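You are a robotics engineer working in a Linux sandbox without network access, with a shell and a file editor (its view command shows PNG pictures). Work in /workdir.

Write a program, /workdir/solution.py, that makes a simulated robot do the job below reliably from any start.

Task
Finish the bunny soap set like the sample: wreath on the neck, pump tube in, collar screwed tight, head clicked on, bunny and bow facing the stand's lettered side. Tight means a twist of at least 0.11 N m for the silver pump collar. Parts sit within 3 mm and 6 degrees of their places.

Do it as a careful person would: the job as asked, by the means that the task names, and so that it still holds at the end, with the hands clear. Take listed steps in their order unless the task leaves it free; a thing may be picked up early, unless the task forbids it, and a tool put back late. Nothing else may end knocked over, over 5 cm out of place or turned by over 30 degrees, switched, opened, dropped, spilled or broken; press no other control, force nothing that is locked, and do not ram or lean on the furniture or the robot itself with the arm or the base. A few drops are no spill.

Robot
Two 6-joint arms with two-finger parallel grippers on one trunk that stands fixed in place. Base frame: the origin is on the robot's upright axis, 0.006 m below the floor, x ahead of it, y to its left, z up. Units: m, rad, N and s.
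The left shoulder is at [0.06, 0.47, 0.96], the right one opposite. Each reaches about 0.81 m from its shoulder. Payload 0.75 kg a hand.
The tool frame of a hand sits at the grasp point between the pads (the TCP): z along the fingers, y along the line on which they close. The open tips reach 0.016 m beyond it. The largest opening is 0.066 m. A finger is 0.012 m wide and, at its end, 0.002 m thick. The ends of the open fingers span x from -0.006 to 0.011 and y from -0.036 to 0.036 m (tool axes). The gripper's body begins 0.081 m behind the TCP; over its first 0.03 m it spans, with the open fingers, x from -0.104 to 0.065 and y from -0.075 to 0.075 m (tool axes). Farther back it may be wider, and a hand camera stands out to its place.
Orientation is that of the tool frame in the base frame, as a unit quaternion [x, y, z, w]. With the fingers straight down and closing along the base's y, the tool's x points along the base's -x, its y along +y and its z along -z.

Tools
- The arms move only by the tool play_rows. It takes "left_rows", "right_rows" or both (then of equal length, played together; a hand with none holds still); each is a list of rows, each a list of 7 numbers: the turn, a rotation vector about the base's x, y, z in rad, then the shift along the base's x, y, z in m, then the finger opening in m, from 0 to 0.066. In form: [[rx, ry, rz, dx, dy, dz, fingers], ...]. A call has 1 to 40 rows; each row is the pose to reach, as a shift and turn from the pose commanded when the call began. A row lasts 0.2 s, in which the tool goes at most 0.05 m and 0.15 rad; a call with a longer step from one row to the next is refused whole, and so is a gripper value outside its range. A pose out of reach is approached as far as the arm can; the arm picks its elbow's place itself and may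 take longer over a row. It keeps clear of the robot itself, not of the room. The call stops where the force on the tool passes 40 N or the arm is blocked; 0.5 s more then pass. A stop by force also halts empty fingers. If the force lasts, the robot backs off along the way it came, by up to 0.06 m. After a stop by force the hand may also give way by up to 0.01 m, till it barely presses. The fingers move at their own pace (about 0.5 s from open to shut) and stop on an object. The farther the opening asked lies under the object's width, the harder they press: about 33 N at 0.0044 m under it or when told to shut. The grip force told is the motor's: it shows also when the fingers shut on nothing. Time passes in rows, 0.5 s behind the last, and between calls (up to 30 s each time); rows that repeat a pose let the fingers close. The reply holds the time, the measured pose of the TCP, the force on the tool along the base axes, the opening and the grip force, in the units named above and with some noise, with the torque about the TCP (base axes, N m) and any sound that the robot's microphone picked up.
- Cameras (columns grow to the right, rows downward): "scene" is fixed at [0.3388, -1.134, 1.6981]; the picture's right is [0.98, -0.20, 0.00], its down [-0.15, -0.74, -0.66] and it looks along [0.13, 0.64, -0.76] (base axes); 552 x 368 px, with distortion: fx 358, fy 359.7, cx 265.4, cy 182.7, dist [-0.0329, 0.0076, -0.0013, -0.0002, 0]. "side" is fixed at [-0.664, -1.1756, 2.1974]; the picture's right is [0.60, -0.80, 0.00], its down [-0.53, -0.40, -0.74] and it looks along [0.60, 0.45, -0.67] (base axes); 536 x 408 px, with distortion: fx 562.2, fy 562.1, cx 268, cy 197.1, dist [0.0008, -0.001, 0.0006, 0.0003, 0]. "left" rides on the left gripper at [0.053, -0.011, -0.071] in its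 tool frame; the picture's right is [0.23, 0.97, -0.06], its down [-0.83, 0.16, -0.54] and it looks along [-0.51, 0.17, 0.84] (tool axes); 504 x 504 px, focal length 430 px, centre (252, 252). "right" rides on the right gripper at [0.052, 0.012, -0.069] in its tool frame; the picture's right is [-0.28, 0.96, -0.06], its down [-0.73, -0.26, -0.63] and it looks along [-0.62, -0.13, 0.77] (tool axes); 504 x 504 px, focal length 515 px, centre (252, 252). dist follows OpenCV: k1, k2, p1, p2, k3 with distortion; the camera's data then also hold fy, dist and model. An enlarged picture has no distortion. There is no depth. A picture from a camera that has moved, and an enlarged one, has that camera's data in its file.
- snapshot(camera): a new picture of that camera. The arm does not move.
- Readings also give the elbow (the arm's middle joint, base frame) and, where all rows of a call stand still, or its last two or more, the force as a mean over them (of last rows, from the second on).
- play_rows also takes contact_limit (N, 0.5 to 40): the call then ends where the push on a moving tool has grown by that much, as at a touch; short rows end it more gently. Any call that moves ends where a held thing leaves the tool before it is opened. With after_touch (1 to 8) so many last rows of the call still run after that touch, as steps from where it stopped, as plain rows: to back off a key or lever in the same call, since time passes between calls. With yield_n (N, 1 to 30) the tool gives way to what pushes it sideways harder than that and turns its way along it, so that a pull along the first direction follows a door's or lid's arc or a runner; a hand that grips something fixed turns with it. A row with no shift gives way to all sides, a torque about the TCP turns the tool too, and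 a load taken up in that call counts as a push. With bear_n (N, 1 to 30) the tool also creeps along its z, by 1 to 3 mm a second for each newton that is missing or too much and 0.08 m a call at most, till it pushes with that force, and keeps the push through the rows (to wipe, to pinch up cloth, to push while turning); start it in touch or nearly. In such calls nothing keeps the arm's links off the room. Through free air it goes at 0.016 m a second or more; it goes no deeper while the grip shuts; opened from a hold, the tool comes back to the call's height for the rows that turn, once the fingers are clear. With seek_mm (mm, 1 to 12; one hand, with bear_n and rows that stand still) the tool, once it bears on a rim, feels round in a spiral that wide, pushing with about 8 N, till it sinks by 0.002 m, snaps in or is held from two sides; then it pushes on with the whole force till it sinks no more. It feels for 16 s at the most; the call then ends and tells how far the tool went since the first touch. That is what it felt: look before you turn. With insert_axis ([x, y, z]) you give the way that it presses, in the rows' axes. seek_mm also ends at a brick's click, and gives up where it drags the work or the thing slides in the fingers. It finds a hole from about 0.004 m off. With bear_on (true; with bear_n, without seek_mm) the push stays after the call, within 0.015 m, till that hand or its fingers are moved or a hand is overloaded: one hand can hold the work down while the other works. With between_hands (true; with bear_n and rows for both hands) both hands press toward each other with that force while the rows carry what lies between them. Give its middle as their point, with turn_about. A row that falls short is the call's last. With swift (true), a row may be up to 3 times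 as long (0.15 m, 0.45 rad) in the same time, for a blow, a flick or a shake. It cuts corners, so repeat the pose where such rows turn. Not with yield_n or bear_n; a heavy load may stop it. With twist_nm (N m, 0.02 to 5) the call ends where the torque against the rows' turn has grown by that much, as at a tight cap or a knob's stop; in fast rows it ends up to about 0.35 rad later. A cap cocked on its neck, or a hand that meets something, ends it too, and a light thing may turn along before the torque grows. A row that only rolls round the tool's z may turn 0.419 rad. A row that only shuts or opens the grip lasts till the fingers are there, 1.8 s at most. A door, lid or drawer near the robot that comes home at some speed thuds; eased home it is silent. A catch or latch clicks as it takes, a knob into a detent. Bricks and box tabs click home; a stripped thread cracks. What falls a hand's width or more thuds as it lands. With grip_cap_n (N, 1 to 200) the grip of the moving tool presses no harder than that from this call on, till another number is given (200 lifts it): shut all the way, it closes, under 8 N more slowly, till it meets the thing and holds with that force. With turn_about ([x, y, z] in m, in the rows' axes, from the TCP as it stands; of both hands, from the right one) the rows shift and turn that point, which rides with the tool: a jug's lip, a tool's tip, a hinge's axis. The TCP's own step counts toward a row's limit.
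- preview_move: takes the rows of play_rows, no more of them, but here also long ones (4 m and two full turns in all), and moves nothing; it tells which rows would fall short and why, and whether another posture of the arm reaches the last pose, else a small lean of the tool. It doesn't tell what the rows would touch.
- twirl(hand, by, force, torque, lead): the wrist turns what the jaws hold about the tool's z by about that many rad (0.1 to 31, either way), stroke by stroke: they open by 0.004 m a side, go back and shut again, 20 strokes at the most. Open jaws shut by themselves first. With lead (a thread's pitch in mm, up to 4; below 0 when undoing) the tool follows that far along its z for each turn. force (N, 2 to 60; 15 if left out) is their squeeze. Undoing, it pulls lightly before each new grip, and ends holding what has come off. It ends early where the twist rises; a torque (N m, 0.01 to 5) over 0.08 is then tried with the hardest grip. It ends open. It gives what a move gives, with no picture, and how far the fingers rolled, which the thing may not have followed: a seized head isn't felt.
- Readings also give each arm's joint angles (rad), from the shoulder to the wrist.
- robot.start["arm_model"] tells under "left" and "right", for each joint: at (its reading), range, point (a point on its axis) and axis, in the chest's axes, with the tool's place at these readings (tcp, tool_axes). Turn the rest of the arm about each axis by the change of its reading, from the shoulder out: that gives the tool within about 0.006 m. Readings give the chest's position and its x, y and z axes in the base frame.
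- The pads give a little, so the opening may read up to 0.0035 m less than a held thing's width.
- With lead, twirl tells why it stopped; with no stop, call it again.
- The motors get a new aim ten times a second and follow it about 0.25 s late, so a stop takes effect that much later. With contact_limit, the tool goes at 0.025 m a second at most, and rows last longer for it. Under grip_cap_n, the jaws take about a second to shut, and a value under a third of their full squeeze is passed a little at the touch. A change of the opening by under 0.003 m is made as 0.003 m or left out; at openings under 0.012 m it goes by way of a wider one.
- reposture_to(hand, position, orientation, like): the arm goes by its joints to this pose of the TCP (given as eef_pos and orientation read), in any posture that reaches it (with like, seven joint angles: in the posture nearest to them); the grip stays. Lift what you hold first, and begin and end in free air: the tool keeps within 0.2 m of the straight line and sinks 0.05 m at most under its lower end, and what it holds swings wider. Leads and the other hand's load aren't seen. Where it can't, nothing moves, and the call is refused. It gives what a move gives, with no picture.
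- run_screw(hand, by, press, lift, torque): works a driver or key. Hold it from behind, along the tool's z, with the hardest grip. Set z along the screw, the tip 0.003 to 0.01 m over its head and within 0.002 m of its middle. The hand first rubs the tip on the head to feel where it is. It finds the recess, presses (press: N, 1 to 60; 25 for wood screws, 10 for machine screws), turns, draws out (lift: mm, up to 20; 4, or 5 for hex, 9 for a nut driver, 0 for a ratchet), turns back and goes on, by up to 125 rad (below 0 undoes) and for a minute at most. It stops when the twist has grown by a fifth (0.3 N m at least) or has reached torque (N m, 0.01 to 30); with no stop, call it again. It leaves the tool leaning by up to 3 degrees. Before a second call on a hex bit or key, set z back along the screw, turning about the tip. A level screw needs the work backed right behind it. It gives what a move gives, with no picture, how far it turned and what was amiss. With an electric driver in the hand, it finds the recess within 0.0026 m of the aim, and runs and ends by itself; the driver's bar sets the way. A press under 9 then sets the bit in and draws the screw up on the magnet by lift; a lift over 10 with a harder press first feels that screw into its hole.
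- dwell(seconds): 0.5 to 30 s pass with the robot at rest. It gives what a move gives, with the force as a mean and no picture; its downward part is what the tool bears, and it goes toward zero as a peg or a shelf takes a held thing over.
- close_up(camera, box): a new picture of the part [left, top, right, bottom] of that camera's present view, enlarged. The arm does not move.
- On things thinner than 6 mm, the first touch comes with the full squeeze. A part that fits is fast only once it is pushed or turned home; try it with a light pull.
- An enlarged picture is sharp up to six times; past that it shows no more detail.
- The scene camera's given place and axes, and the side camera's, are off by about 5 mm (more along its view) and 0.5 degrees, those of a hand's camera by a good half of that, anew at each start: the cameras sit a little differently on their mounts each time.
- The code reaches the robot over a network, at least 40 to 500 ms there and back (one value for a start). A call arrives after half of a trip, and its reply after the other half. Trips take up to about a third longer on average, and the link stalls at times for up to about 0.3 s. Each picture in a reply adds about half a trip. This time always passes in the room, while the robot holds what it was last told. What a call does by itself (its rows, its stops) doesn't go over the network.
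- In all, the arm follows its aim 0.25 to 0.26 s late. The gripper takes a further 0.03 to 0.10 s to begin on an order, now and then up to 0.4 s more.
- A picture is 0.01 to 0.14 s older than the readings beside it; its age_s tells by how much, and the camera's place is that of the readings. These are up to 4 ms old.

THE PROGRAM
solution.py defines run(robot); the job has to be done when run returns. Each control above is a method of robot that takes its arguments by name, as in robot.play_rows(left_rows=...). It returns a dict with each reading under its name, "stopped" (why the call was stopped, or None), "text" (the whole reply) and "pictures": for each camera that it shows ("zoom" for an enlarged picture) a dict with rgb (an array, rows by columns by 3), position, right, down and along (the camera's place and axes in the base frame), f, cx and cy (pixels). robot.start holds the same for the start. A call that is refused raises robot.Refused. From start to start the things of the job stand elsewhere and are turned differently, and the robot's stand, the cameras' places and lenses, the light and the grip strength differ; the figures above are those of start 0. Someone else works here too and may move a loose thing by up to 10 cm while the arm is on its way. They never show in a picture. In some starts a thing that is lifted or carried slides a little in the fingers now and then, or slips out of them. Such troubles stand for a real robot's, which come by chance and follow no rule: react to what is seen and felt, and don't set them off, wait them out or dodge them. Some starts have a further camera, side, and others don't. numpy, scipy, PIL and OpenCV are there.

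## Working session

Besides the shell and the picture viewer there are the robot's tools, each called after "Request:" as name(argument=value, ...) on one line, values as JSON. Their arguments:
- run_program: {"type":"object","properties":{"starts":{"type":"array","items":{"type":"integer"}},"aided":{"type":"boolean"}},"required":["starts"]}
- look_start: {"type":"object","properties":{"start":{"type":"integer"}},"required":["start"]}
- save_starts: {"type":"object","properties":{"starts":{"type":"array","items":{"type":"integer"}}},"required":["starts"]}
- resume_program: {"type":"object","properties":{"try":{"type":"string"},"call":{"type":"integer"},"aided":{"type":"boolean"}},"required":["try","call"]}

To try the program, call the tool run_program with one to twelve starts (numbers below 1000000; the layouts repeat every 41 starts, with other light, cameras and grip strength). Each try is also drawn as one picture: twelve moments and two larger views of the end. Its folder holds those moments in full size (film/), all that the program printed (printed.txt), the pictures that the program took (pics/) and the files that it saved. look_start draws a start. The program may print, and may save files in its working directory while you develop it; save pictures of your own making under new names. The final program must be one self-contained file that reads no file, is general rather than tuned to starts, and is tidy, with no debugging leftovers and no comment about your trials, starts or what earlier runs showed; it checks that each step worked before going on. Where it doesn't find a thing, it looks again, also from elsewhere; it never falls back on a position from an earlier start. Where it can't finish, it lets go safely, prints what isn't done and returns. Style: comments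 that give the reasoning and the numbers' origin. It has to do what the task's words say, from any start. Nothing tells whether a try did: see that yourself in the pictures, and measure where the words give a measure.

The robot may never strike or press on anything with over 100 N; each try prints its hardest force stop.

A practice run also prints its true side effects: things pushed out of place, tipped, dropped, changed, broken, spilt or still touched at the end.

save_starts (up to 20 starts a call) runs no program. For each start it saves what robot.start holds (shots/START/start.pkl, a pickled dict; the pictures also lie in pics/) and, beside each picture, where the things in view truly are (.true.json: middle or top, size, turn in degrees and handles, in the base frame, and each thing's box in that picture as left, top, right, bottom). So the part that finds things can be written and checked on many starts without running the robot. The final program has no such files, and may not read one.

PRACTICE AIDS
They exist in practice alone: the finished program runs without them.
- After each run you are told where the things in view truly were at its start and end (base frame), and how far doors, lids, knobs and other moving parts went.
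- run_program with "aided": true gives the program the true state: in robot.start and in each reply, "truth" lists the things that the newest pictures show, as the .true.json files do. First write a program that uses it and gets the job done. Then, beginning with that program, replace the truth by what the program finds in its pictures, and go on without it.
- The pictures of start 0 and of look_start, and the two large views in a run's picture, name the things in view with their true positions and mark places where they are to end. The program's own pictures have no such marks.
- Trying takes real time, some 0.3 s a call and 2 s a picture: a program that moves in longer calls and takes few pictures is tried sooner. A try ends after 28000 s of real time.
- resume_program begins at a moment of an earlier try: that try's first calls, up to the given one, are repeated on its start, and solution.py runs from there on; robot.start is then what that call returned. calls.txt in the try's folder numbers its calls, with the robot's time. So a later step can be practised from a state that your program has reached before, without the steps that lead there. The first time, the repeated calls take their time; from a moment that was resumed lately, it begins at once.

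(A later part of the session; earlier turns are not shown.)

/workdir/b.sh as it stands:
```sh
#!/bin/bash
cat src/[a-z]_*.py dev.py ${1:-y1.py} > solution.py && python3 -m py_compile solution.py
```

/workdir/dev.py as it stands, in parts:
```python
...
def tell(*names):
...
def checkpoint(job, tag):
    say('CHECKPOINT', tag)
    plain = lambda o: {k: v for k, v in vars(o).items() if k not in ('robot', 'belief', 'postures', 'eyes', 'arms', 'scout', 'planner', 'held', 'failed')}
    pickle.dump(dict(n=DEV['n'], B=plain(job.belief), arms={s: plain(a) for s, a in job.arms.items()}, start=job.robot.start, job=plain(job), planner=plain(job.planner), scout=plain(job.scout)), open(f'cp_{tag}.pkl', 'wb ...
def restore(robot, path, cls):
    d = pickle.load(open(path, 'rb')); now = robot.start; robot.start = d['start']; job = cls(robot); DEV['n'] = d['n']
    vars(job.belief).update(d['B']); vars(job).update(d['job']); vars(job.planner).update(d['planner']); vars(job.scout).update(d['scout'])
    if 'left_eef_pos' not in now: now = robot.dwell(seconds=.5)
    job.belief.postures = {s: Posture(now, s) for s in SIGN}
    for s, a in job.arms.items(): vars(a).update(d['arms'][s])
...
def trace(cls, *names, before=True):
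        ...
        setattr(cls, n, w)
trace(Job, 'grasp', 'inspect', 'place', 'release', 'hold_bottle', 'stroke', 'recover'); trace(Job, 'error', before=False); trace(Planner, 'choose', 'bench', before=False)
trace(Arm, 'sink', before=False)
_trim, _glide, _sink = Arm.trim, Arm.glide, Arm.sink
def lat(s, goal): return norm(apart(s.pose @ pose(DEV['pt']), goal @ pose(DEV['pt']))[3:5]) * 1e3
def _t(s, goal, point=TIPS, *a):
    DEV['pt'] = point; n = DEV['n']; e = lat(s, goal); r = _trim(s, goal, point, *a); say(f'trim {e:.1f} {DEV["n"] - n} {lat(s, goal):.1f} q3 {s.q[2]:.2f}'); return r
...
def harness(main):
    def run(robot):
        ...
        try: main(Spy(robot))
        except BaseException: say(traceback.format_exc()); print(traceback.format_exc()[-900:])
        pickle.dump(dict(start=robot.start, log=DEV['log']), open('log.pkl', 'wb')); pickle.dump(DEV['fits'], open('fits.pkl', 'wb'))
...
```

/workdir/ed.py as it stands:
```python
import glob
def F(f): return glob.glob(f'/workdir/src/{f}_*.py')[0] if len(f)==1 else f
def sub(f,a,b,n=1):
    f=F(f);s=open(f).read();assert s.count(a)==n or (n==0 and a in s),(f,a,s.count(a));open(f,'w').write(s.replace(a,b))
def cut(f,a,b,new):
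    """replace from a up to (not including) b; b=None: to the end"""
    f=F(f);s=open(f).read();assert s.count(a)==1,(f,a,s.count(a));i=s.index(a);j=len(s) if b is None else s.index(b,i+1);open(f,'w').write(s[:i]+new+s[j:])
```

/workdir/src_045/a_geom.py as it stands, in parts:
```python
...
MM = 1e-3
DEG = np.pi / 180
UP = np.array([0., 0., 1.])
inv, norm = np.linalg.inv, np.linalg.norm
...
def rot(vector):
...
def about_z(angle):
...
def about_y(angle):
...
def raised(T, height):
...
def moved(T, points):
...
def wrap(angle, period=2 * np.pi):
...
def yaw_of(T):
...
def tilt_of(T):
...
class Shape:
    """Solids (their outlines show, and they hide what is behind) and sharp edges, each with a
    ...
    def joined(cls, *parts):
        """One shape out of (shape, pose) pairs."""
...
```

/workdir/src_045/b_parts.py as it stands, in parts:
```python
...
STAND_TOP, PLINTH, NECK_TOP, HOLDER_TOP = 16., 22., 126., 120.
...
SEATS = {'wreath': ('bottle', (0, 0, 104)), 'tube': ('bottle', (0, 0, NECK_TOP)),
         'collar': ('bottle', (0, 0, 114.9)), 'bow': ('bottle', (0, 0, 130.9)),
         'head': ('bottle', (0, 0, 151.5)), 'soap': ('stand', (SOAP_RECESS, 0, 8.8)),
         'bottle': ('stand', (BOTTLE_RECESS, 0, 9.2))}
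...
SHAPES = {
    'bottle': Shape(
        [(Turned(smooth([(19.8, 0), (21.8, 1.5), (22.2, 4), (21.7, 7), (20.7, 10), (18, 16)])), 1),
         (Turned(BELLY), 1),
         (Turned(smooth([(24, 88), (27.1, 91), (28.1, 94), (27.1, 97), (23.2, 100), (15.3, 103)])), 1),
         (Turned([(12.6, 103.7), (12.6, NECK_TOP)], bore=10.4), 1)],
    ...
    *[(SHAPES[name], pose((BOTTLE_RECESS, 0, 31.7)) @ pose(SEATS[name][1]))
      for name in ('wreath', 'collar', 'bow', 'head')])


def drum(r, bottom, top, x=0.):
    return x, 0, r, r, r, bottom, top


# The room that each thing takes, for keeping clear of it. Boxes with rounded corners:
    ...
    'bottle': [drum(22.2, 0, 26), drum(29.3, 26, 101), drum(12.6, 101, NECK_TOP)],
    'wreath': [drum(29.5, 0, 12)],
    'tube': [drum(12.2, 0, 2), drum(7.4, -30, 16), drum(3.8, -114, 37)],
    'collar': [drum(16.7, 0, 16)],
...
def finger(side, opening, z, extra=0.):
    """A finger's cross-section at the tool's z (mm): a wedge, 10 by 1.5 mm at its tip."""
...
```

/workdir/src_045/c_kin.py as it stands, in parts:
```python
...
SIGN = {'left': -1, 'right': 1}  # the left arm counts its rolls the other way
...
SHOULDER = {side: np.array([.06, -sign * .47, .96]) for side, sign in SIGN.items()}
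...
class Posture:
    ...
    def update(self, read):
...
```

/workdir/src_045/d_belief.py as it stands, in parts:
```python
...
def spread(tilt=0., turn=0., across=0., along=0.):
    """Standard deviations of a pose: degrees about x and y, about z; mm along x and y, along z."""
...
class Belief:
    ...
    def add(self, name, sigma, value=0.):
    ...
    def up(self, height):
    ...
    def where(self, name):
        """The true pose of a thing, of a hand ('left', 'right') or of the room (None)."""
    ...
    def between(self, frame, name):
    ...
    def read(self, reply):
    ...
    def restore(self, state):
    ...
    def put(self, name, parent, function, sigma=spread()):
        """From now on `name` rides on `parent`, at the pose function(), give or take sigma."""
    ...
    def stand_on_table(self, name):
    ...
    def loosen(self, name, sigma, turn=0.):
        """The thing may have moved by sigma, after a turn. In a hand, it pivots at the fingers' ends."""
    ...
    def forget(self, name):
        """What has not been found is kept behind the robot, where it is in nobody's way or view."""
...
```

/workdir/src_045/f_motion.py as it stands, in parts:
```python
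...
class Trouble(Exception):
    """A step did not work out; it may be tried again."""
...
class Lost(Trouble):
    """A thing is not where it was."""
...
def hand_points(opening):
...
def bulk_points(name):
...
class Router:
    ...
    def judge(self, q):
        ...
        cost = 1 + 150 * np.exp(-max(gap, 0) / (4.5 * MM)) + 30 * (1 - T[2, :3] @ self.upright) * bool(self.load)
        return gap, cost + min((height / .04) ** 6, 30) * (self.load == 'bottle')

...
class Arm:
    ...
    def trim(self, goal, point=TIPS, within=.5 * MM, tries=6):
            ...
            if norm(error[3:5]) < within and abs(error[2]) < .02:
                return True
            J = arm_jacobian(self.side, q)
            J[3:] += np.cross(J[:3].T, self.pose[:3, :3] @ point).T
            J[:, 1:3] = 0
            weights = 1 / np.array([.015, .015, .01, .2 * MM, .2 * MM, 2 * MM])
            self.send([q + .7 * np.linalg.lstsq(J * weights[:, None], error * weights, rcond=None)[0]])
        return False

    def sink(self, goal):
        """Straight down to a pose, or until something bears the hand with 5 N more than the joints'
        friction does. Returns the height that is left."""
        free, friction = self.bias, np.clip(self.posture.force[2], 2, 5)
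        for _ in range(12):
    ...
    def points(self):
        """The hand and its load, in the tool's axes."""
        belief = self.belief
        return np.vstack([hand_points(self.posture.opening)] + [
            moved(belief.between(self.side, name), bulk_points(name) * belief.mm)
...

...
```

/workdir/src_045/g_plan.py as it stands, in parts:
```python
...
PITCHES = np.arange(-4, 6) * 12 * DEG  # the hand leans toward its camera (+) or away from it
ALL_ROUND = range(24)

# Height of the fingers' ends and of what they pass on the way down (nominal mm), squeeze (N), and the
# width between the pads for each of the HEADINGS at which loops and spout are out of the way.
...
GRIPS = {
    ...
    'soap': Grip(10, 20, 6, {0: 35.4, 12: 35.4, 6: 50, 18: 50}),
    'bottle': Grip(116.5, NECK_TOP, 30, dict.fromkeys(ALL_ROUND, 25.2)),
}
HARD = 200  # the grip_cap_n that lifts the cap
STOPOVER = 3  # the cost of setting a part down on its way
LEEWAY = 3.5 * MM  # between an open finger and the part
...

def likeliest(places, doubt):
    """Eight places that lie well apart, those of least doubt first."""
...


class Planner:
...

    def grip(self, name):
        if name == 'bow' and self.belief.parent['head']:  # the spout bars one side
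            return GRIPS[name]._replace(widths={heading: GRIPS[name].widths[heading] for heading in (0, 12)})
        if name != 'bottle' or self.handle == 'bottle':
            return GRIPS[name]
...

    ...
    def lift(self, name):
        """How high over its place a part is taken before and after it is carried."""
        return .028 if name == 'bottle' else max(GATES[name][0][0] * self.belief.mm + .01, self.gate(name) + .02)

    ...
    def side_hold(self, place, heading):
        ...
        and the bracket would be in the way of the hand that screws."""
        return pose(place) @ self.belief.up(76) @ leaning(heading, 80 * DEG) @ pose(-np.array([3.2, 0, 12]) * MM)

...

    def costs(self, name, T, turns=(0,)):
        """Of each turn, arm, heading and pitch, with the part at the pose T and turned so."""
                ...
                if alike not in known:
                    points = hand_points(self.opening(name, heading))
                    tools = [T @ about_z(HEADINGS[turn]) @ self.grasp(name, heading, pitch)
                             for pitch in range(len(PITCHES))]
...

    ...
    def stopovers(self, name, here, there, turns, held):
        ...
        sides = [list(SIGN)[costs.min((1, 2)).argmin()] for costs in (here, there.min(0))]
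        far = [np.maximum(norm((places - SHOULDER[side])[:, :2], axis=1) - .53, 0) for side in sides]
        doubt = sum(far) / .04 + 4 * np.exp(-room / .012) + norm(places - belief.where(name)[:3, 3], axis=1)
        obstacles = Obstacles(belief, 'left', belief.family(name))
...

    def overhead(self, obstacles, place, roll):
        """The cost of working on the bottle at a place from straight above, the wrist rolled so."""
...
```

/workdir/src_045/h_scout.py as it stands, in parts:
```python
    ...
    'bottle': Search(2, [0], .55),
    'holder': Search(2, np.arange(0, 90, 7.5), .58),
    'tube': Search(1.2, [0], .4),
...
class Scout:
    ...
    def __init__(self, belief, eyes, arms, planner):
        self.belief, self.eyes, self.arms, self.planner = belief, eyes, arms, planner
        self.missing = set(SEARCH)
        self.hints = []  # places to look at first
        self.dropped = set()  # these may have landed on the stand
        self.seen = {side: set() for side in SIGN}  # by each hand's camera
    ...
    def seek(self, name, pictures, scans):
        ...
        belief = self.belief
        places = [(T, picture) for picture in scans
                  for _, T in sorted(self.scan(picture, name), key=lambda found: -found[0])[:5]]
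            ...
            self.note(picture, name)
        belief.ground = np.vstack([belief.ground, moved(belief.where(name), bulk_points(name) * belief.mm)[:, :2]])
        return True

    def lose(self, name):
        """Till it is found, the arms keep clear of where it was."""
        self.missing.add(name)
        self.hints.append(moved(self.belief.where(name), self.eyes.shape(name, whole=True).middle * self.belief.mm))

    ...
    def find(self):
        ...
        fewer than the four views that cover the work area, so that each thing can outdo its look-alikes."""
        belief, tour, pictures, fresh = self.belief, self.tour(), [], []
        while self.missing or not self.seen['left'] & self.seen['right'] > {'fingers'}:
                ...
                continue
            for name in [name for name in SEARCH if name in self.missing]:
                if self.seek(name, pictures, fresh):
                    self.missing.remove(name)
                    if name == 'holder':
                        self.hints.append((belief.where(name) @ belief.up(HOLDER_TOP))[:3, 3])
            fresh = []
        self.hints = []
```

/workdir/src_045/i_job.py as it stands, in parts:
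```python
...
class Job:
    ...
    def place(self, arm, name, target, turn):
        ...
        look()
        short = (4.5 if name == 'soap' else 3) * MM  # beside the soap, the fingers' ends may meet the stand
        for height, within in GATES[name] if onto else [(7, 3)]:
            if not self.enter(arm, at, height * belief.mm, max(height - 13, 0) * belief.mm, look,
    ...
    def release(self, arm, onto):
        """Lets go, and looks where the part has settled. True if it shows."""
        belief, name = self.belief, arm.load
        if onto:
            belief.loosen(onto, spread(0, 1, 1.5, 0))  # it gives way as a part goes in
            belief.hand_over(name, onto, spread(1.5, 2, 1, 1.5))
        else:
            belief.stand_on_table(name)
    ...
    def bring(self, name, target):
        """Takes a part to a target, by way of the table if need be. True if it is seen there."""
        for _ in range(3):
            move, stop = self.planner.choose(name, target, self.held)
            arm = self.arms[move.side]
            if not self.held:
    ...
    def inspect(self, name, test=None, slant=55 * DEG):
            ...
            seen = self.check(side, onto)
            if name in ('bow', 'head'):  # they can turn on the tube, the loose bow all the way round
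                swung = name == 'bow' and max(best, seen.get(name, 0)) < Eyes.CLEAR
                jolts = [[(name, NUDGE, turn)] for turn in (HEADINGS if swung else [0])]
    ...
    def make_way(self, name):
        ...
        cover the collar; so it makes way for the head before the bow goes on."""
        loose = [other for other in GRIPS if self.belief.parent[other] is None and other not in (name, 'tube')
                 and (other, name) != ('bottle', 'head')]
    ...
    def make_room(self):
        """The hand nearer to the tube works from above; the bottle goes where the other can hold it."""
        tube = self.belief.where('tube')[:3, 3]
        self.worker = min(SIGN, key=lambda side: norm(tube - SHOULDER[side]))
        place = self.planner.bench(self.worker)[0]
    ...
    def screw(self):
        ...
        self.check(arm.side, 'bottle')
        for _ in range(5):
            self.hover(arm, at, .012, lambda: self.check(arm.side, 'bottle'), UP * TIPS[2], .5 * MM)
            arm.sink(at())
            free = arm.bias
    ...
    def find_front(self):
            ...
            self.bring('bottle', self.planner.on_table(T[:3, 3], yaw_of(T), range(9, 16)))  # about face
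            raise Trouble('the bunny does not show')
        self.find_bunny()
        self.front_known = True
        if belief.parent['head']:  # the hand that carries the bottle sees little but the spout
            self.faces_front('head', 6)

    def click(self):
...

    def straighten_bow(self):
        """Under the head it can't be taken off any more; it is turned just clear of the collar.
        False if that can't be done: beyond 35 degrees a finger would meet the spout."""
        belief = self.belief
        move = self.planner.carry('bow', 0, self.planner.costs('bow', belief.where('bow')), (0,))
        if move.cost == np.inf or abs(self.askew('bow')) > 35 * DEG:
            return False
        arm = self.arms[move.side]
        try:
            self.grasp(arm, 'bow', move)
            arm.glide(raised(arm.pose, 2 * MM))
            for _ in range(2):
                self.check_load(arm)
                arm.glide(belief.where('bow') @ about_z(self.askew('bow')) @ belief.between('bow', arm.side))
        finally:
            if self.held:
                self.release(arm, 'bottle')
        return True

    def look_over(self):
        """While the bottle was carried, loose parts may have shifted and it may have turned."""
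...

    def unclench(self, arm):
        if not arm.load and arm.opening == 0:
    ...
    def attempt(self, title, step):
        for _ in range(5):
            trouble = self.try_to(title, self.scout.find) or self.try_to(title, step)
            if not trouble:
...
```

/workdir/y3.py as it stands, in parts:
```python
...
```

```bash
cd /workdir && export OMP_NUM_THREADS=1 && cat > /tmp/e.py <<'E'
from ed import *
sub('b','''      for name in ('wreath', 'collar', 'bow', 'head')])
''','''      for name in ('wreath', 'collar', 'bow', 'head')])
# A bottle that has fallen over counts as a thing of its own, with its origin under the belly's grip.
# It lies on belly and shoulder, its top toward x.
BELLY_GRIP = 76
LYING = pose((0, 0, 28.8)) @ about_y(91 * DEG) @ pose(-UP * BELLY_GRIP)
SHAPES['fallen bottle'] = Shape.joined((Shape(SHAPES['bottle'].solids[:3]), LYING))
''')
sub('b','''    'wreath': [drum(29.5, 0, 12)],
''','''    'fallen bottle': [(-18, 0, 58, 29.5, 10, 0, 58), (67, 0, 27, 41, 20, 0, 70)],
    'wreath': [drum(29.5, 0, 12)],
''')
sub('f',"""* (self.load == 'bottle')""","""* (self.load in BOTTLES)""")
sub('b','''BELLY_GRIP = 76
''','''BOTTLES = {'bottle', 'fallen bottle'}
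BELLY_GRIP = 76
''')
sub('g','''dict.fromkeys(ALL_ROUND, 25.2)),
}
HARD = 200  # the grip_cap_n that lifts the cap
''','''dict.fromkeys(ALL_ROUND, 25.2)),
    'fallen bottle': Grip(18, 58, HARD, {0: 55}),
}
''')
sub('g','''ALL_ROUND = range(24)
''','''ALL_ROUND = range(24)
HARD = 200  # the grip_cap_n that lifts the cap
''')
sub('g',"return .028 if name == 'bottle' else","return .028 if name in BOTTLES else")
sub('g',"self.belief.up(76) @ leaning(heading, 80 * DEG) @ pose(-np.array([3.2, 0, 12]) * MM)","self.belief.up(BELLY_GRIP) @ leaning(heading, 80 * DEG) @ pose((-.0032, 0, -.012))")
sub('g','''        if name == 'bow' and self.belief.parent['head']:  # the spout bars one side
            return GRIPS[name]._replace(widths={heading: GRIPS[name].widths[heading] for heading in (0, 12)})
''','')
sub('g','''    def costs(self, name, T, turns=(0,)):''','''    def costs(self, name, T, turns=(0,), hand=hand_points):''')
sub('g','''                    points = hand_points(self.opening(name, heading))
''','''                    points = hand(self.opening(name, heading))
''')
sub('g','''    def overhead(self''','''    def upright(self):
        """A Target at which the fallen bottle stands again, with room for the hand to draw back."""
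        name, (places, room) = 'fallen bottle', self.spots('bottle')
        standing = inv(pose(LYING[:3, 3] * self.belief.mm, LYING[:3, :3]))
        doubt = np.exp(-room / .015) + 5 * np.min([beyond_reach(places, side) for side in SIGN], 0)
        poses = [pose(place, UP * yaw) @ standing for place in likeliest(places, doubt) for yaw in HEADINGS]
        there = np.vstack([self.costs(name, T) + self.costs(name, T @ pose((.03, 0, .065))) for T in poses])
        here = np.minimum(self.costs(name, self.belief.where(name)), 5 * STOPOVER)  # or else after a stopover
        return Target(None, self.carry(name, here, there, poses).turn.copy, (0,))

    def twist(self, angle):
        """The Move that turns the bow farthest toward an angle, under the spout. Its turn is in rad."""
        def hand(opening):  # points so close that the spout can't pass between them
            edges = np.array([finger(side, opening, z) for side in (-1, 1) for z in range(-36, 0, 4)]) * MM
            return np.vstack([hand_points(opening), np.linspace(edges[:, :2], edges[:, 2:], 14).reshape(-1, 3)])

        turns = np.linspace(0, angle, int(abs(angle) / (12 * DEG)) + 2)
        costs = np.vstack([self.costs('bow', self.belief.where('bow') @ about_z(turn), hand=hand) for turn in turns])
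        left = 12 * abs(angle - turns)[:, None, None, None]
        return self.carry('bow', 0, (np.maximum.accumulate(costs) + left)[1:], turns[1:])

    def overhead(self''')
sub('g','''        far = [np.maximum(norm((places - SHOULDER[side])[:, :2], axis=1) - .53, 0) for side in sides]
        doubt = sum(far) / .04''','''        far = [beyond_reach(places, side) for side in sides]
        doubt = sum(far) / .04''')
sub('g','''def likeliest(''','''def beyond_reach(places, side):
    """How far places lie beyond where that arm works at ease with its fingers straight down."""
    return np.maximum(norm((places - SHOULDER[side])[:, :2], axis=1) - .53, 0)


def likeliest(''')
sub('h','''    'holder': Search(2,''','''    'fallen bottle': Search(2.5, np.arange(0, 360, 5), .6),
    'holder': Search(2,''')
sub('h',"self.missing = set(SEARCH)\n","self.missing = set(SEARCH) - {'fallen bottle'}\n")
sub('h','''        self.missing.add(name)
''','''        self.missing |= BOTTLES if name in BOTTLES else {name}
''')
sub('h','''            for name in [name for name in SEARCH if name in self.missing]:
                if self.seek(name, pictures, fresh):
                    self.missing.remove(name)
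                    if name == 'holder':
                        self.hints.append((belief.where(name) @ belief.up(HOLDER_TOP))[:3, 3])
''','''            for name in SEARCH:
                if name in self.missing and self.seek(name, pictures, fresh):
                    self.found(name)
''')
sub('h','''        belief.ground = np.vstack([belief.ground, moved(belief.where(name), bulk_points(name) * belief.mm)[:, :2]])
        return True
''','''        return True

    def found(self, name):
        belief = self.belief
        belief.ground = np.vstack([belief.ground, moved(belief.where(name), bulk_points(name) * belief.mm)[:, :2]])
        self.missing -= BOTTLES if name in BOTTLES else {name}
        if name in BOTTLES:
            self.toppled = name != 'bottle'
            belief.forget(*BOTTLES - {name})
        if name == 'holder':  # the tube is in it
            self.hints.append((belief.where(name) @ belief.up(HOLDER_TOP))[:3, 3])
''')
sub('h','''        belief = self.belief
        places = [(T, picture) for picture in scans''','''        places = [(T, picture) for picture in scans''')
sub('h','''        belief, tour, pictures, fresh = self.belief, self.tour(), [], []''','''        tour, pictures, fresh = self.tour(), [], []''')
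sub('h','''        self.dropped = set()''','''        self.toppled = False  # the bottle was last seen lying
        self.dropped = set()''')
sub('i','''        belief, name = self.belief, arm.load
        if onto:
''','''        belief, name = self.belief, arm.load
        if name == 'fallen bottle' and tilt_of(belief.where(name)) > 1:
            return self.leave_standing(arm)
        if onto:
''')
sub('i','''    def unclench(self''','''    def leave_standing(self, arm):
        """The bottle is on its foot again. Which way it faces has to be found anew."""
        belief, self.held = self.belief, None
        belief.put('bottle', None, lambda: pose(moved(belief.where('fallen bottle'), LYING[:3, 3] * belief.mm)))
        self.scout.found('bottle')
        self.scout.lose('bottle')
        self.let_go(arm)
        return False

    def find_things(self):
        """Finds what is missing, and stands the bottle up if it has fallen over."""
        self.scout.find()
        if self.scout.toppled:
            self.bring('fallen bottle', self.planner.upright())
            self.scout.find()
            if self.scout.toppled:
                raise Trouble('the bottle has fallen over again')
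            if self.belief.parent['wreath'] == 'bottle':
                self.inspect('wreath')

    def unclench(self''')
sub('i','self.try_to(title, self.scout.find)','self.try_to(title, self.find_things)')
sub('i','loose = [other for other in GRIPS if','loose = [other for other in SEATS if')
sub('i','''        tube = self.belief.where('tube')[:3, 3]
''','''        self.put_on('wreath')  # again, if it has come off as the bottle fell
        tube = self.belief.where('tube')[:3, 3]
''')
cut('i','    def straighten_bow(self','    def look_over(self','''    def straighten_bow(self):
        """Under the head it can't be taken off any more; it is turned just clear of the collar, as
        far as one grasp goes. False if no hand gets at it."""
        belief, move = self.belief, self.planner.twist(wrap(self.askew('bow')))
        if move.cost == np.inf:
            return False
        arm, left = self.arms[move.side], self.askew('bow') - move.turn
        try:
            self.grasp(arm, 'bow', move)
            arm.glide(raised(arm.pose, 2 * MM))
            for _ in range(int(abs(move.turn) / .25) + 2):  # in steps so short that chord and arc agree
                self.check_load(arm)
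                turn = np.clip(wrap(self.askew('bow') - left), -.25, .25)
                arm.glide(belief.where('bow') @ about_z(turn) @ belief.between('bow', arm.side))
        finally:
            if self.held:
                self.release(arm, 'bottle')
        return True

''')
sub('i','''        for _ in range(3):
            self.find_bunny()
''','''        for _ in range(5):
            self.find_bunny()
''')
E
PYTHONPATH=. python3 /tmp/e.py; ./b.sh y3.py; awk 'length>120' src/*.py
python3 - <<'E'
s=open('dev.py').read()
s=s.replace("    vars(job.belief).update(d['B']);","    vars(job.belief).update(d['B'])\n    if 'fallen bottle' not in job.belief.slots: job.belief.add('fallen bottle', spread()); job.belief.forget('fallen bottle')\n   ")
s=s.replace("trace(Planner, 'choose', 'bench', before=False)","trace(Planner, 'choose', 'bench', before=False)\n_tw = Planner.twist\ndef _t2(s, a):\n    m = _tw(s, a); say('twist', round(a / DEG), m.side, m.heading * 15, round(PITCHES[m.pitch] / DEG), round(m.turn / DEG), round(m.cost, 1)); return m\nPlanner.twist = _t2")
open('dev.py','w').write(s)
E
cat > t36.py <<'E'
# mock: bow twists from any angle, and righting from random lying poses
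import sys;B_=sys.argv[1:];sys.argv=sys.argv[:1]
exec(open('t35.py').read())
def say(*a):
    if a[0]=='twist': out.append('%d:%s%d/%d>%d c%.0f'%(a[1],a[2][0],*a[3:]))
    if a[1:2]==('choose',): out.append(a[4].split()[0])
rng=np.random.default_rng(1)
for cp in sorted(glob.glob('runs/044_start6[1-7]/cp_bottle_on*')):
    if 'bow' in B_:
      for ang in (7,rng.uniform(30,180),-rng.uniform(30,180)):
        out=[];job=load(cp);B=job.belief;job.put_on('bottle');out=[]
        for a in job.arms.values(): a.park()
        B.loosen('bow',spread(),ang*DEG);t=time.time();r=job.try_to('x',job.look_over);print(cp[14:16],*out,f'{time.time()-t:.0f}s',round(job.askew('bow')/DEG),sep='  ')
    else:
      for k in range(6):
        out=[];job=load(cp);B=job.belief;p=B.where('bottle')[:3,3];B.forget('bottle');O=Obstacles(B,'left')
        for a in job.arms.values(): a.park()
        while 1:
            T=pose(p,UP*rng.uniform(-3.14,3.14))@pose((rng.uniform(.09,.14),0,0))
            if cp[14:16]=='62' and k==0: T=pose((.512,.256,B.table),UP*35*DEG);break
            if O.distances(moved(T,bulk_points('fallen bottle')*B.mm)).min()>.002: break
        B.put('fallen bottle',None,lambda:T);job.scout.found('fallen bottle');job.scout.find=lambda:None;t=time.time()
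        with contextlib.redirect_stdout(io.StringIO()) as o: ok=job.attempt('x',lambda:None)
        print(cp[14:16],(T[:2,3]*1e3).round(),round(yaw_of(T)/DEG),'ok' if ok else 'FAIL',f'{time.time()-t:.0f}s',*out[:4],*set(o.getvalue().split('\n')),flush=True)
E
(python3 t36.py bow > /tmp/a.txt 2>&1 & python3 t36.py > /tmp/b.txt 2>&1; wait); cut -c1-200 /tmp/a.txt /tmp/b.txt
```

```text
61  -5:l180/0>-5 c13  6s  0
x: out of place: bow
61  -105:l90/-24>-81 c20  -23:l180/0>-23 c10  13s  0
x: out of place: bow
61  175:l180/36>70 c41  105:l270/0>47 c23  58:l180/-36>58 c11  17s  0
62  -6:l0/24>-6 c16  5s  0
62  -51:l0/24>-51 c16  5s  0
x: out of place: bow
62  173:l180/36>69 c41  104:r270/60>23 c33  81:l0/-48>12 cinf  12s  81
63  -8:l0/12>-8 c14  5s  0
63  -77:l0/36>-77 c20  6s  0
x: out of place: bow
63  93:r270/48>12 c34  81:r270/60>12 c38  70:l0/-48>12 cinf  12s  70
64  -7:l180/-12>-7 c14  4s  0
x: out of place: bow
64  -154:l270/36>-83 c32  -71:l0/36>-71 c14  11s  0
x: out of place: bow
64  91:r90/-36>11 c33  80:r90/-48>11 c31  68:l0/-48>11 cinf  14s  68
65  -6:r0/-24>-6 c15  6s  0
x: out of place: bow
65  -111:l90/-36>-22 c33  -89:l270/60>-11 c31  -78:l0/36>-78 c15  17s  0
x: out of place: bow
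65  35:l0/-48>12 cinf  3s  35
66  -7:l0/0>-7 c13  5s  0
x: out of place: bow
66  -143:l270/24>-107 c22  -36:l180/-12>-36 c11  13s  0
x: out of place: bow
66  111:l270/0>55 c26  55:l180/-24>55 c12  12s  0
67  -8:l0/12>-8 c13  5s  0
67  -80:l90/-48>-80 c17  7s  0
x: out of place: bow
67  148:l0/-24>34 c43  114:l90/0>45 c25  68:l180/-36>68 c12  18s  0
61 [426. 132.] 4 ok 16s (left/h0/p36/t255/c9.1 (left/h0/p-12/t0/c0.3 
61 [287. 239.] 91 ok 11s (left/h0/p-12/t0/c1.4 
61 [260.  23.] -107 ok 8s (left/h0/p-12/t0/c1.3 
61 [289. 226.] 90 ok 10s (left/h0/p-12/t0/c1.8 
61 [428. 109.] -5 ok 9s (left/h0/p-12/t0/c6.5 
61 [417. 131.] 4 ok 14s (left/h0/p24/t255/c7.2 (left/h0/p-12/t0/c0.3 
62 [512. 256.] 35 ok 7s (left/h0/p-36/t0/c4.9 
62 [349.  45.] -111 ok 8s (left/h0/p-12/t0/c0.2 
62 [362.  78.] -111 ok 7s (left/h0/p-12/t0/c0.4 
62 [314. 271.] 128 ok 8s (left/h0/p-12/t0/c2.2 
62 [314. 246.] 135 FAIL 19s  x: no way to take the fallen bottle to its place
62 [409.  77.] -81 ok 8s (left/h0/p-12/t0/c0.2 
63 [446. 282.] 52 ok 9s (left/h0/p-12/t0/c0.2 
63 [316. 271.] 121 ok 9s (left/h0/p-12/t0/c1.6 
63 [343.  63.] -102 ok 8s (left/h0/p-12/t0/c0.2 
63 [322. 312.] 110 ok 9s (left/h0/p-12/t0/c1.3 
63 [303.  89.] -126 ok 9s (left/h0/p-12/t0/c0.2 
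63 [282. 250.] 142 FAIL 20s  x: no way to take the fallen bottle to its place
64 [411. 297.] 62 ok 9s (left/h0/p-12/t0/c0.2 
64 [286. 295.] 118 ok 11s (left/h0/p0/t0/c1.4 
64 [403. 262.] 58 ok 8s (left/h0/p-24/t0/c0.7 
64 [337. 276.] 97 ok 9s (left/h0/p-12/t0/c1.1 
64 [303. 257.] 119 ok 10s (left/h0/p0/t0/c1.3 
64 [304. 263.] 117 ok 10s (left/h0/p0/t0/c1.2 
65 [399. 223.] 69 ok 9s (left/h0/p-24/t0/c0.7 
65 [427. 223.] 55 ok 9s (left/h0/p-24/t0/c0.6 
65 [282. 221.] 132 FAIL 18s  x: no way to take the fallen bottle to its place
65 [324. 230.] 112 ok 10s (left/h0/p0/t0/c1.0 
65 [460. 158.] 16 FAIL 19s  x: no way to take the fallen bottle to its place
65 [395. 222.] 71 ok 9s (left/h0/p-24/t0/c0.6 
66 [404. 276.] 59 ok 11s (left/h0/p-48/t0/c20.1 
66 [459. 247.] 31 ok 8s (left/h0/p-12/t0/c0.2 
66 [449. 144.] -19 ok 8s (left/h0/p-12/t0/c4.9 
66 [458. 257.] 35 ok 8s (left/h0/p-12/t0/c0.2 
66 [324.  85.] -103 ok 8s (left/h0/p-12/t0/c0.2 
66 [476. 184.] 2 ok 8s (left/h0/p-12/t0/c0.2 
67 [415. 267.] 9 ok 8s (left/h0/p-12/t0/c0.2 
67 [406. 339.] 45 ok 9s (left/h0/p-12/t0/c0.2 
67 [423. 265.] 8 ok 8s (left/h0/p-12/t0/c0.2 
67 [276. 118.] -108 ok 11s (left/h0/p-12/t0/c0.8 
67 [313. 359.] 93 FAIL 39s (left/h0/p36/t60/c4.1 (left/h0/p36/t60/c5.5 (left/h0/p36/t60/c8.5 (left/h0/p36/t60/c11.5  x: the left arm can't get there
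67 [387. 336.] 51 ok 10s (left/h0/p-12/t0/c0.2 
```

```bash
cd /workdir && export OMP_NUM_THREADS=1 && cat > /tmp/e.py <<'E'
from ed import *
sub('i','''            raise Trouble('the bunny does not show')
''','''            raise Trouble('the bunny does not show')
        if belief.parent['head'] and not self.front_known:  # a fall may have swung the bow round
            for _ in range(5):
                if self.faces_front('bow', 15) or not self.straighten_bow():
                    break
''')
sub('i','''        for _ in range(5):
            self.find_bunny()
''','''        for _ in range(3):
            self.find_bunny()
''')
E
PYTHONPATH=. python3 /tmp/e.py
cat > y7.sh <<'E'
#!/bin/bash
# y7.sh run checkpoint-prefix push-azimuth|None : practice only; knocks the bottle over, then goes on with the job
cat > y7.py <<F
@harness
def run(robot):
    job = restore(robot, '$(ls /workdir/runs/$1/cp_$2*)', Job); B = job.belief; az = $3
    if az is None:
        for a in job.arms.values(): a.aim, a.way = a.q, np.zeros(6)
        job.arms['left'].opening = 0
    else:
        arm = job.arms['left']; arm.fingers(.012); p = (B.where('bottle') @ B.up(158 if B.parent['head'] else 118))[:3, 3] + UP * .016; d = rot(UP * az * DEG)[:, 0]
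        T = lambda k: pose(p + d * k) @ leaning(arm.heading(p) + wrap(az * DEG + np.pi / 2 - arm.heading(p), np.pi) * 0 + wrap(az * DEG - arm.heading(p), np.pi), 0)
        job.scout.go(arm, T(-.06)); arm.glide(T(.05), step=.012); arm.glide(raised(arm.pose, .03)); robot.snapshot(camera='scene'); tell(*SEATS)
    job.scout.dropped.add('bottle'); job.recover(Lost('bottle'))
    steps = job.steps(); k = [t.replace(' ', '_').startswith('$2') for t, _ in steps].index(True)
    job.steps = lambda: steps[k:k + 2]
    job.run(); robot.snapshot(camera='scene'); tell(*SEATS, 'stand')
F
./b.sh y7.py
E
chmod +x y7.sh; ./y7.sh 044_start62 bottle_on None
```

```text
(no output)
```

Request:
resume_program(try="044_start62", call=516, aided=true)

```text
start 62: the program ran to its end; ended at 744 s after 5 calls; force stops 0; side effects: none; picture: runs/046_start62/film.png
truly, at the start (base frame, m): marble soap stand middle [0.503, 0.038, 0.763], turned -98.0 degrees; small bunny bottle middle [0.51, 0.181, 0.816], turned -98.0 degrees; paper rose wreath middle [0.385, -0.021, 0.761], turned 17.0 degrees; white pump tube middle [0.452, 0.283, 0.834], turned 73.0 degrees; purple satin bow middle [0.378, 0.097, 0.762], turned 69.0 degrees; oval guest soap middle [0.37, -0.231, 0.765], turned -24.0 degrees; silver pump collar middle [0.356, 0.035, 0.763], turned 163.0 degrees; silver pump head middle [0.378, -0.148, 0.764], turned 38.0 degrees; tall pump holder middle [0.452, 0.283, 0.813], turned -108.0 degrees; sealed sequin box middle [0.558, 0.369, 0.77], turned -67.0 degrees; black plastic tray middle [0.558, 0.369, 0.761], turned -67.0 degrees; sample soap set middle [0.474, -0.181, 0.852], turned -98.0 degrees; scalloped paper plate middle [0.687, 0.14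, 0.803], turned -72.0 degrees; paint bottle cap middle [0.702, 0.457, 0.854], turned -37.0 degrees; wrapped napkin pack middle [0.716, 0.148, 0.802], turned -71.0 degrees; paint bottle middle [0.702, 0.457, 0.809], turned -37.0 degrees
truly, at the end (base frame, m): marble soap stand middle [0.503, 0.038, 0.763], turned -98.0 degrees; small bunny bottle middle [0.501, 0.248, 0.782], turned -55.0 degrees; paper rose wreath middle [0.539, 0.273, 0.783], turned 125.0 degrees; white pump tube middle [0.52, 0.261, 0.782], turned -55.0 degrees; purple satin bow middle [0.57, 0.298, 0.777], turned 125.0 degrees; oval guest soap middle [0.499, 0.007, 0.774], turned 82.0 degrees; silver pump collar middle [0.549, 0.28, 0.781], turned -52.0 degrees; silver pump head middle [0.586, 0.294, 0.79], turned -56.0 degrees; tall pump holder middle [0.452, 0.283, 0.813], turned -108.0 degrees; sample soap set middle [0.474, -0.181, 0.852], turned -98.0 degrees; sealed sequin box middle [0.558, 0.369, 0.77], turned -67.0 degrees; black plastic tray middle [0.558, 0.369, 0.761], turned -67.0 degrees; paint bottle cap middle [0.702, 0.457, 0.854], turned -37.0 degrees
truly, parts that move: white craft case lid turns from 0 (shut) to 105 (open) degrees: -0 at the start, -0 to -0 on the way, -0 at the end
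    ~~~~~~~^^
  File "solution.py", line 2398, in run
    while steps and self.attempt(*steps[0]):
                    ~~~~~~~~~~~~^^^^^^^^^^^
  File "solution.py", line 2504, in _a
    checkpoint(s, title.replace(' ', '_').replace("'", '')[:14]); r = _attempt(s, title, step)
    ~~~~~~~~~~^^^^^^^^^^^^^^^^^^^^^^^^^^^^^^^^^^^^^^^^^^^^^^^^^^
  File "solution.py", line 2453, in checkpoint
    pickle.dump(dict(n=DEV['n'], B=plain(job.belief), arms={s: plain(a) for s, a in job.arms.items()}, start=job.robot.start, job=plain(job), planner=plain(job.planner), scout=plain(job.scout)), open(f'cp_{tag}.pkl', 'wb'))
    ~~~~~~~~~~~^^^^^^^^^^^^^^^^^^^^^^^^^^^^^^^^^^^^^^^^^^^^^^^^^^^^^^^^^^^^^^^^^^^^^^^^^^^^^^^^^^^^^^^^^^^^^^^^^^^^^^^^^^^^^^^^^^^^^^^^^^^^^^^^^^^^^^^^^^^^^^^^^^^^^^^^^^^^^^^^^^^^^^^^^^^^^^^^^^^^^^^^^^^^^^^^^^^^^^^^^^^^^^^^
AttributeError: Can't get local object 'run.<locals>.<lambda>'
```

```bash
cd /workdir && sed -i "s/'held', 'failed')/'held', 'failed', 'steps')/; s/print(traceback.format_exc()\[-900:\])/print(''.join(l for l in traceback.format_exc().splitlines(True) if '^^' not in l)[-600:])/" dev.py && ./y7.sh 044_start62 bottle_on None
```

```text
(no output)
```

Request:
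resume_program(try="044_start62", call=516, aided=true)

```text
start 62: the program ran to its end; ended at 1632 s after 555 calls; force stops 0; side effects: none; picture: runs/047_start62/film.png
truly, at the start (base frame, m): marble soap stand middle [0.503, 0.038, 0.763], turned -98.0 degrees; small bunny bottle middle [0.51, 0.181, 0.816], turned -98.0 degrees; paper rose wreath middle [0.385, -0.021, 0.761], turned 17.0 degrees; white pump tube middle [0.452, 0.283, 0.834], turned 73.0 degrees; purple satin bow middle [0.378, 0.097, 0.762], turned 69.0 degrees; oval guest soap middle [0.37, -0.231, 0.765], turned -24.0 degrees; silver pump collar middle [0.356, 0.035, 0.763], turned 163.0 degrees; silver pump head middle [0.378, -0.148, 0.764], turned 38.0 degrees; tall pump holder middle [0.452, 0.283, 0.813], turned -108.0 degrees; sealed sequin box middle [0.558, 0.369, 0.77], turned -67.0 degrees; black plastic tray middle [0.558, 0.369, 0.761], turned -67.0 degrees; sample soap set middle [0.474, -0.181, 0.852], turned -98.0 degrees; scalloped paper plate middle [0.687, 0.14, 0.803], turned -72.0 degrees; paint bottle cap middle [0.702, 0.457, 0.854], turned -37.0 degrees; wrapped napkin pack middle [0.716, 0.148, 0.802], turned -71.0 degrees; paint bottle middle [0.702, 0.457, 0.809], turned -37.0 degrees
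truly, at the end (base frame, m): marble soap stand middle [0.503, 0.038, 0.763], turned -98.0 degrees; small bunny bottle middle [0.506, 0.07, 0.825], turned -96.0 degrees; paper rose wreath middle [0.506, 0.071, 0.869], turned 141.0 degrees; purple satin bow middle [0.503, 0.071, 0.896], turned -99.0 degrees; oval guest soap middle [0.499, 0.007, 0.774], turned 82.0 degrees; silver pump collar middle [0.506, 0.07, 0.882], turned -124.0 degrees; silver pump head middle [0.505, 0.057, 0.921], turned -97.0 degrees; tall pump holder middle [0.452, 0.283, 0.813], turned -108.0 degrees; sample soap set middle [0.474, -0.181, 0.852], turned -98.0 degrees; sealed sequin box middle [0.558, 0.369, 0.77], turned -67.0 degrees; black plastic tray middle [0.558, 0.369, 0.761], turned -67.0 degrees
truly, parts that move: white craft case lid turns from 0 (shut) to 105 (open) degrees: -0 at the start, -0 to -0 on the way, -0 at the end
bottle on the stand: the fallen bottle does not go in
bottle on the stand: the bottle is not to be seen where it should be
The soap set is finished.
```

```bash
cd /workdir; grep -v " fit \| \. [lr] \| step \| trim \|< view\|< error" runs/047_start62/dev.txt | cut -c1-130 | head -64; python3 tr.py runs/047_start62 0 900 bottle | cut -c1-1200
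```

```text
487 > recover (the bottle is not to be seen where it should be)
492 CHECKPOINT bottle_on_the_
499 seek bottle False [395.2 166.6 758. ] -99
499 seek fallen bottle False [-2000.     0.  2000.] 0
508 seek bottle False [395.3 166.3 758. ] -99
508 seek fallen bottle False [-2000.     0.  2000.] 0
514 seek bottle False [395.5 166.2 757.9] -99
514 seek fallen bottle False [-2000.     0.  2000.] 0
522 seek bottle False [395.6 166.2 758.1] -99
522 seek fallen bottle False [-2000.     0.  2000.] 0
529 seek bottle False [395.6 166.3 757.9] -99
529 seek fallen bottle True [513.8 256.9 757.9] 34
529 < choose (fallen bottle [352.8 -66.7] None) = (left/h0/p-36/t0/c4.8 [352.8 -66.7])
529 > grasp (left fallen bottle left/h0/p-36/t0/c4.8)
544 < sink ([521.8 262.1 789.4]) = 0.0004094
548 > place (left fallen bottle [352.8 -66.7] 0)
557 < sink ([360.2 -30.8 836.8]) = 0.005352
565 < sink ([360.2 -30.8 836.8]) = 0.005111
572 < sink ([360.2 -30.8 836.8]) = 0.00545
579 < sink ([360.2 -30.8 836.8]) = 0.005102
580 > recover (the fallen bottle does not go in)
584 < choose (fallen bottle [419.5 179.5] left/h0/p-36/t0/c4.8) = (left/h0/p-36/t0/c7.4 [419.5 179.5])
584 > place (left fallen bottle [419.5 179.5] 0)
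594 < sink ([395.2 152.2 837.3]) = 0.009419
601 < sink ([394.6 154.1 839.1]) = 0.007458
607 < sink ([396.2 156.3 847.6]) = -0.001435
607 < sink ([396.2 156.3 847.6]) = -0.001435
607 > release (left None)
615 seek bottle False [402.4 161.  756.6] 0
615 seek fallen bottle False [-2000.     0.  2000.] 0
623 seek bottle False [402.5 160.9 756.6] 0
623 seek fallen bottle False [-2000.     0.  2000.] 0
629 seek bottle False [402.5 161.  756.5] 0
629 seek fallen bottle False [-2000.     0.  2000.] 0
637 seek bottle True [401.5 159.2 757.8] 75
637 > inspect (wreath)
640 < choose (bottle stand) = (left/h15/p24/t0/c0.7 stand)
644 < bunny (<<run_path>.Picture object at 0x7f4a14c3edd0>) = -2.863
644 > inspect (bow  0.2618)
658 twist 176 left 180 24 59 42.8
658 > grasp (left bow left/h180/p24/t15.395869363673357/c42.8)
671 < sink ([404.  163.7 903.8]) = -0.0004673
686 > release (left bottle)
689 > inspect (bow  0.2618)
704 twist 113 left 270 0 45 26.5
704 > grasp (left bow left/h270/p0/t11.866106376009373/c26.5)
719 < sink ([403.2 163.5 902.1]) = 0.0002471
732 > release (left bottle)
735 > inspect (bow  0.2618)
736 ! l [414.8 168.6 978.2] F 6 -4 0 T 0.01 o 29.3 0  {'heard': 'thud'}
739 > recover (the bottle is not to be seen where it should be)
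748 seek bottle False [403.  159.9 758.1] -90
748 seek fallen bottle True [533.1 194.  758.1] 14
748 < choose (fallen bottle [346.2 -63.9] None) = (left/h0/p-12/t0/c0.6 [346.2 -63.9])
748 > grasp (left fallen bottle left/h0/p-12/t0/c0.6)
763 < sink ([539.3 196.3 791.2]) = 0.0001195
767 > place (left fallen bottle [346.2 -63.9] 0)
774 < sink ([362.8 -35.5 836.6]) = 0.0004051
774 < sink ([362.8 -35.5 836.6]) = 0.0004051
774 > release (left None)
784 seek bottle False [360.6 -39.9 758.7] 0
784 seek fallen bottle False [-2000.     0.  2000.] 0
790 seek bottle False [360.6 -39.9 758.7] 0
790 seek fallen bottle False [-2000.     0.  2000.] 0
0 bottle 501 248 742 -55 91; 58 bottle 502 246 742 -55 91; 60 bottle 499 248 760 -55 91; 62 bottle 499 247 815 -54 92; 63 bottle 353 -37 774 120 7; 64 bottle 356 -43 781 121 10; 66 bottle 355 -41 766 121 10; 67 bottle 354 -40 753 121 10; 69 bottle 357 -43 752 122 10; 71 bottle 357 -44 764 122 9; 72 bottle 356 -40 757 121 10; 74 bottle 356 -40 754 121 10; 75 bottle 357 -42 752 121 10; 79 bottle 357 -42 768 121 10; 81 bottle 354 -40 756 121 10; 83 bottle 355 -42 752 121 10; 86 bottle 354 -41 765 121 9; 87 bottle 355 -42 761 121 10; 89 bottle 356 -41 755 121 10; 90 bottle 356 -42 752 122 10; 92 bottle 356 -44 753 122 9; 93 bottle 355 -42 764 121 9; 95 bottle 354 -45 969 120 9; 96 bottle 325 341 1056 120 11; 97 bottle 324 348 1051 120 9; 98 bottle 328 342 1050 118 6; 99 bottle 395 169 791 -90 8; 100 bottle 396 163 786 -91 7; 101 bottle 396 157 772 -89 9; 103 bottle 397 156 756 -89 10; 104 bottle 397 157 753 -89 10; 108 bottle 397 159 764 -89 10; 109 bottle 398 157 762 -89 9; 110 bottle 397 158 753 -89 9; 112 bottle 399 159 754 -90 5; 115 bottle 398 161 766 -90 4; 116 bottle 399 155 756 -90 3; 118 bottle 397 155 755 -89 3; 121 bottle 398 158 755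 -89 0; 187 bottle 397 159 755 -91 0; 189 
```

```bash
cd /workdir && python3 fits.py runs/047_start62 "name=='fallen bottle' and n in (535,536,537,538,539,540,548,552,555,771,772)" 5 250; grep -n "^\(548\|552\|555\|77[0-3]\) fit" runs/047_start62/dev.txt | cut -d: -f2 | tr '\n' ';'; echo; grep "^73[0-7] [.!]" runs/047_start62/dev.txt;  python3 tr.py runs/047_start62 240 300 bottle; grep "twist\|heard\|seek.*True" runs/047_start62/dev.txt | tail -7 | cut -c1-100
```

```text
8
548 fit fallen bottle 0.36 chi 2 2.6d 1.4mm;548 fit fallen bottle 0.53 chi 5 10.4d 4.3mm;552 fit fallen bottle 0.30 chi 4 1.5d 0.3mm;552 fit fallen bottle 0.36 chi 4 10.7d 3.6mm;555 fit fallen bottle 0.31 chi 15 2.2d 1.4mm;555 fit fallen bottle 0.35 chi 6 8.4d 6.2mm;770 fit fallen bottle 0.61 chi 0 0.1d 0.1mm;770 fit fallen bottle 0.60 chi 0 2.0d 1.0mm;773 fit fallen bottle 0.59 chi 0 0.3d 0.2mm;773 fit fallen bottle 0.60 chi 0 0.4d 0.2mm;
730 . l [394.1 159.4 901.3] F 1 -1 0 T -0.02 o 22.4 5  
732 . l [393.8 159.8 901.3] F -2 2 -1 T 0.02 o 22.4 4  
733 . l [393.7 159.5 901.8] F -3 2 -1 T 0.0 o 29.3 0  
734 . l [394.4 158.5 926.8] F 1 -1 -3 T -0.03 o 29.3 0  
736 ! l [414.8 168.6 978.2] F 6 -4 0 T 0.01 o 29.3 0  {'heard': 'thud'}
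737 . l [412.7 170.3 976.5] F 7 -4 0 T -0.11 o 29.3 0  
241 bottle 399 157 755 -54 0; 249 bottle 518 190 748 -76 90; 279 bottle 516 190 768 -76 91; 281 bottle 353 -43 780 134 4; 282 bottle 355 -42 787 134 0; 284 bottle 355 -41 768 134 1; 285 bottle 356 -43 762 134 0; 287 bottle 356 -42 755 134 0; 
658 twist 176 left 180 24 59 42.8
704 twist 113 left 270 0 45 26.5
736 ! l [414.8 168.6 978.2] F 6 -4 0 T 0.01 o 29.3 0  {'heard': 'thud'}
748 seek fallen bottle True [533.1 194.  758.1] 14
797 seek bottle True [360.  -40.5 758.2] 127
832 twist 119 right 270 0 71 26.0
880 twist 47 right 0 24 47 15.6
```

View /workdir/v/a.jpg

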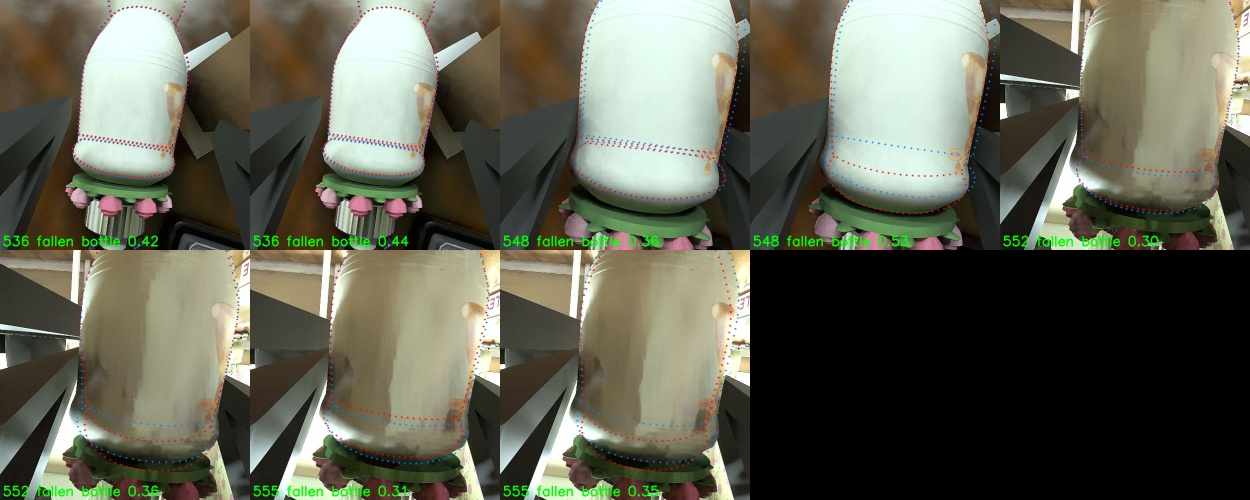

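```bash
cd /workdir && export OMP_NUM_THREADS=1 && cat > /tmp/e.py <<'E'
from ed import *
sub('g','''    def grip(self, name):
''','''    def grip(self, name):
        if name == 'bow' and self.belief.parent['head']:
            return GRIPS[name]._replace(top=39)  # the fingers pass the head too
''')
sub('i','''        short = (4.5 if name == 'soap' else 3) * MM  # beside the soap, the fingers' ends may meet the stand
''','''        # Beside the soap the fingers' ends may meet the stand; a bottle held by its belly may land on its rim.
        short = {'soap': 4.5, 'fallen bottle': 11}.get(name, 3) * MM
''')
sub('i','''            if name in ('bow', 'head'):  # they can turn on the tube, the loose bow all the way round
                swung = name == 'bow' and max''','''            if name in ('wreath', 'bow', 'head'):  # they can turn, the loose ones all the way round
                swung = name != 'head' and max''')
cut('i','    def leave_standing(self','    def find_things','''    def leave_standing(self, arm):
        """The bottle is on its foot again, facing any way."""
        belief, self.held = self.belief, None
        belief.put('bottle', None, lambda: pose(moved(belief.where('fallen bottle'), LYING[:3, 3] * belief.mm)))
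        belief.stand_on_table('bottle')
        self.scout.found('bottle')
        self.let_go(arm)

''')
sub('i','''            return self.leave_standing(arm)
''','''            self.leave_standing(arm)
            return False
''')
sub('i','''            self.scout.find()
            if self.scout.toppled:
                raise Trouble('the bottle has fallen over again')
            if self.belief.parent['wreath'] == 'bottle':
''','''            if self.belief.parent['wreath'] == 'bottle':
''')
E
PYTHONPATH=. python3 /tmp/e.py; ./y7.sh 044_start66 bottle_on 20
```

```text
(no output)
```

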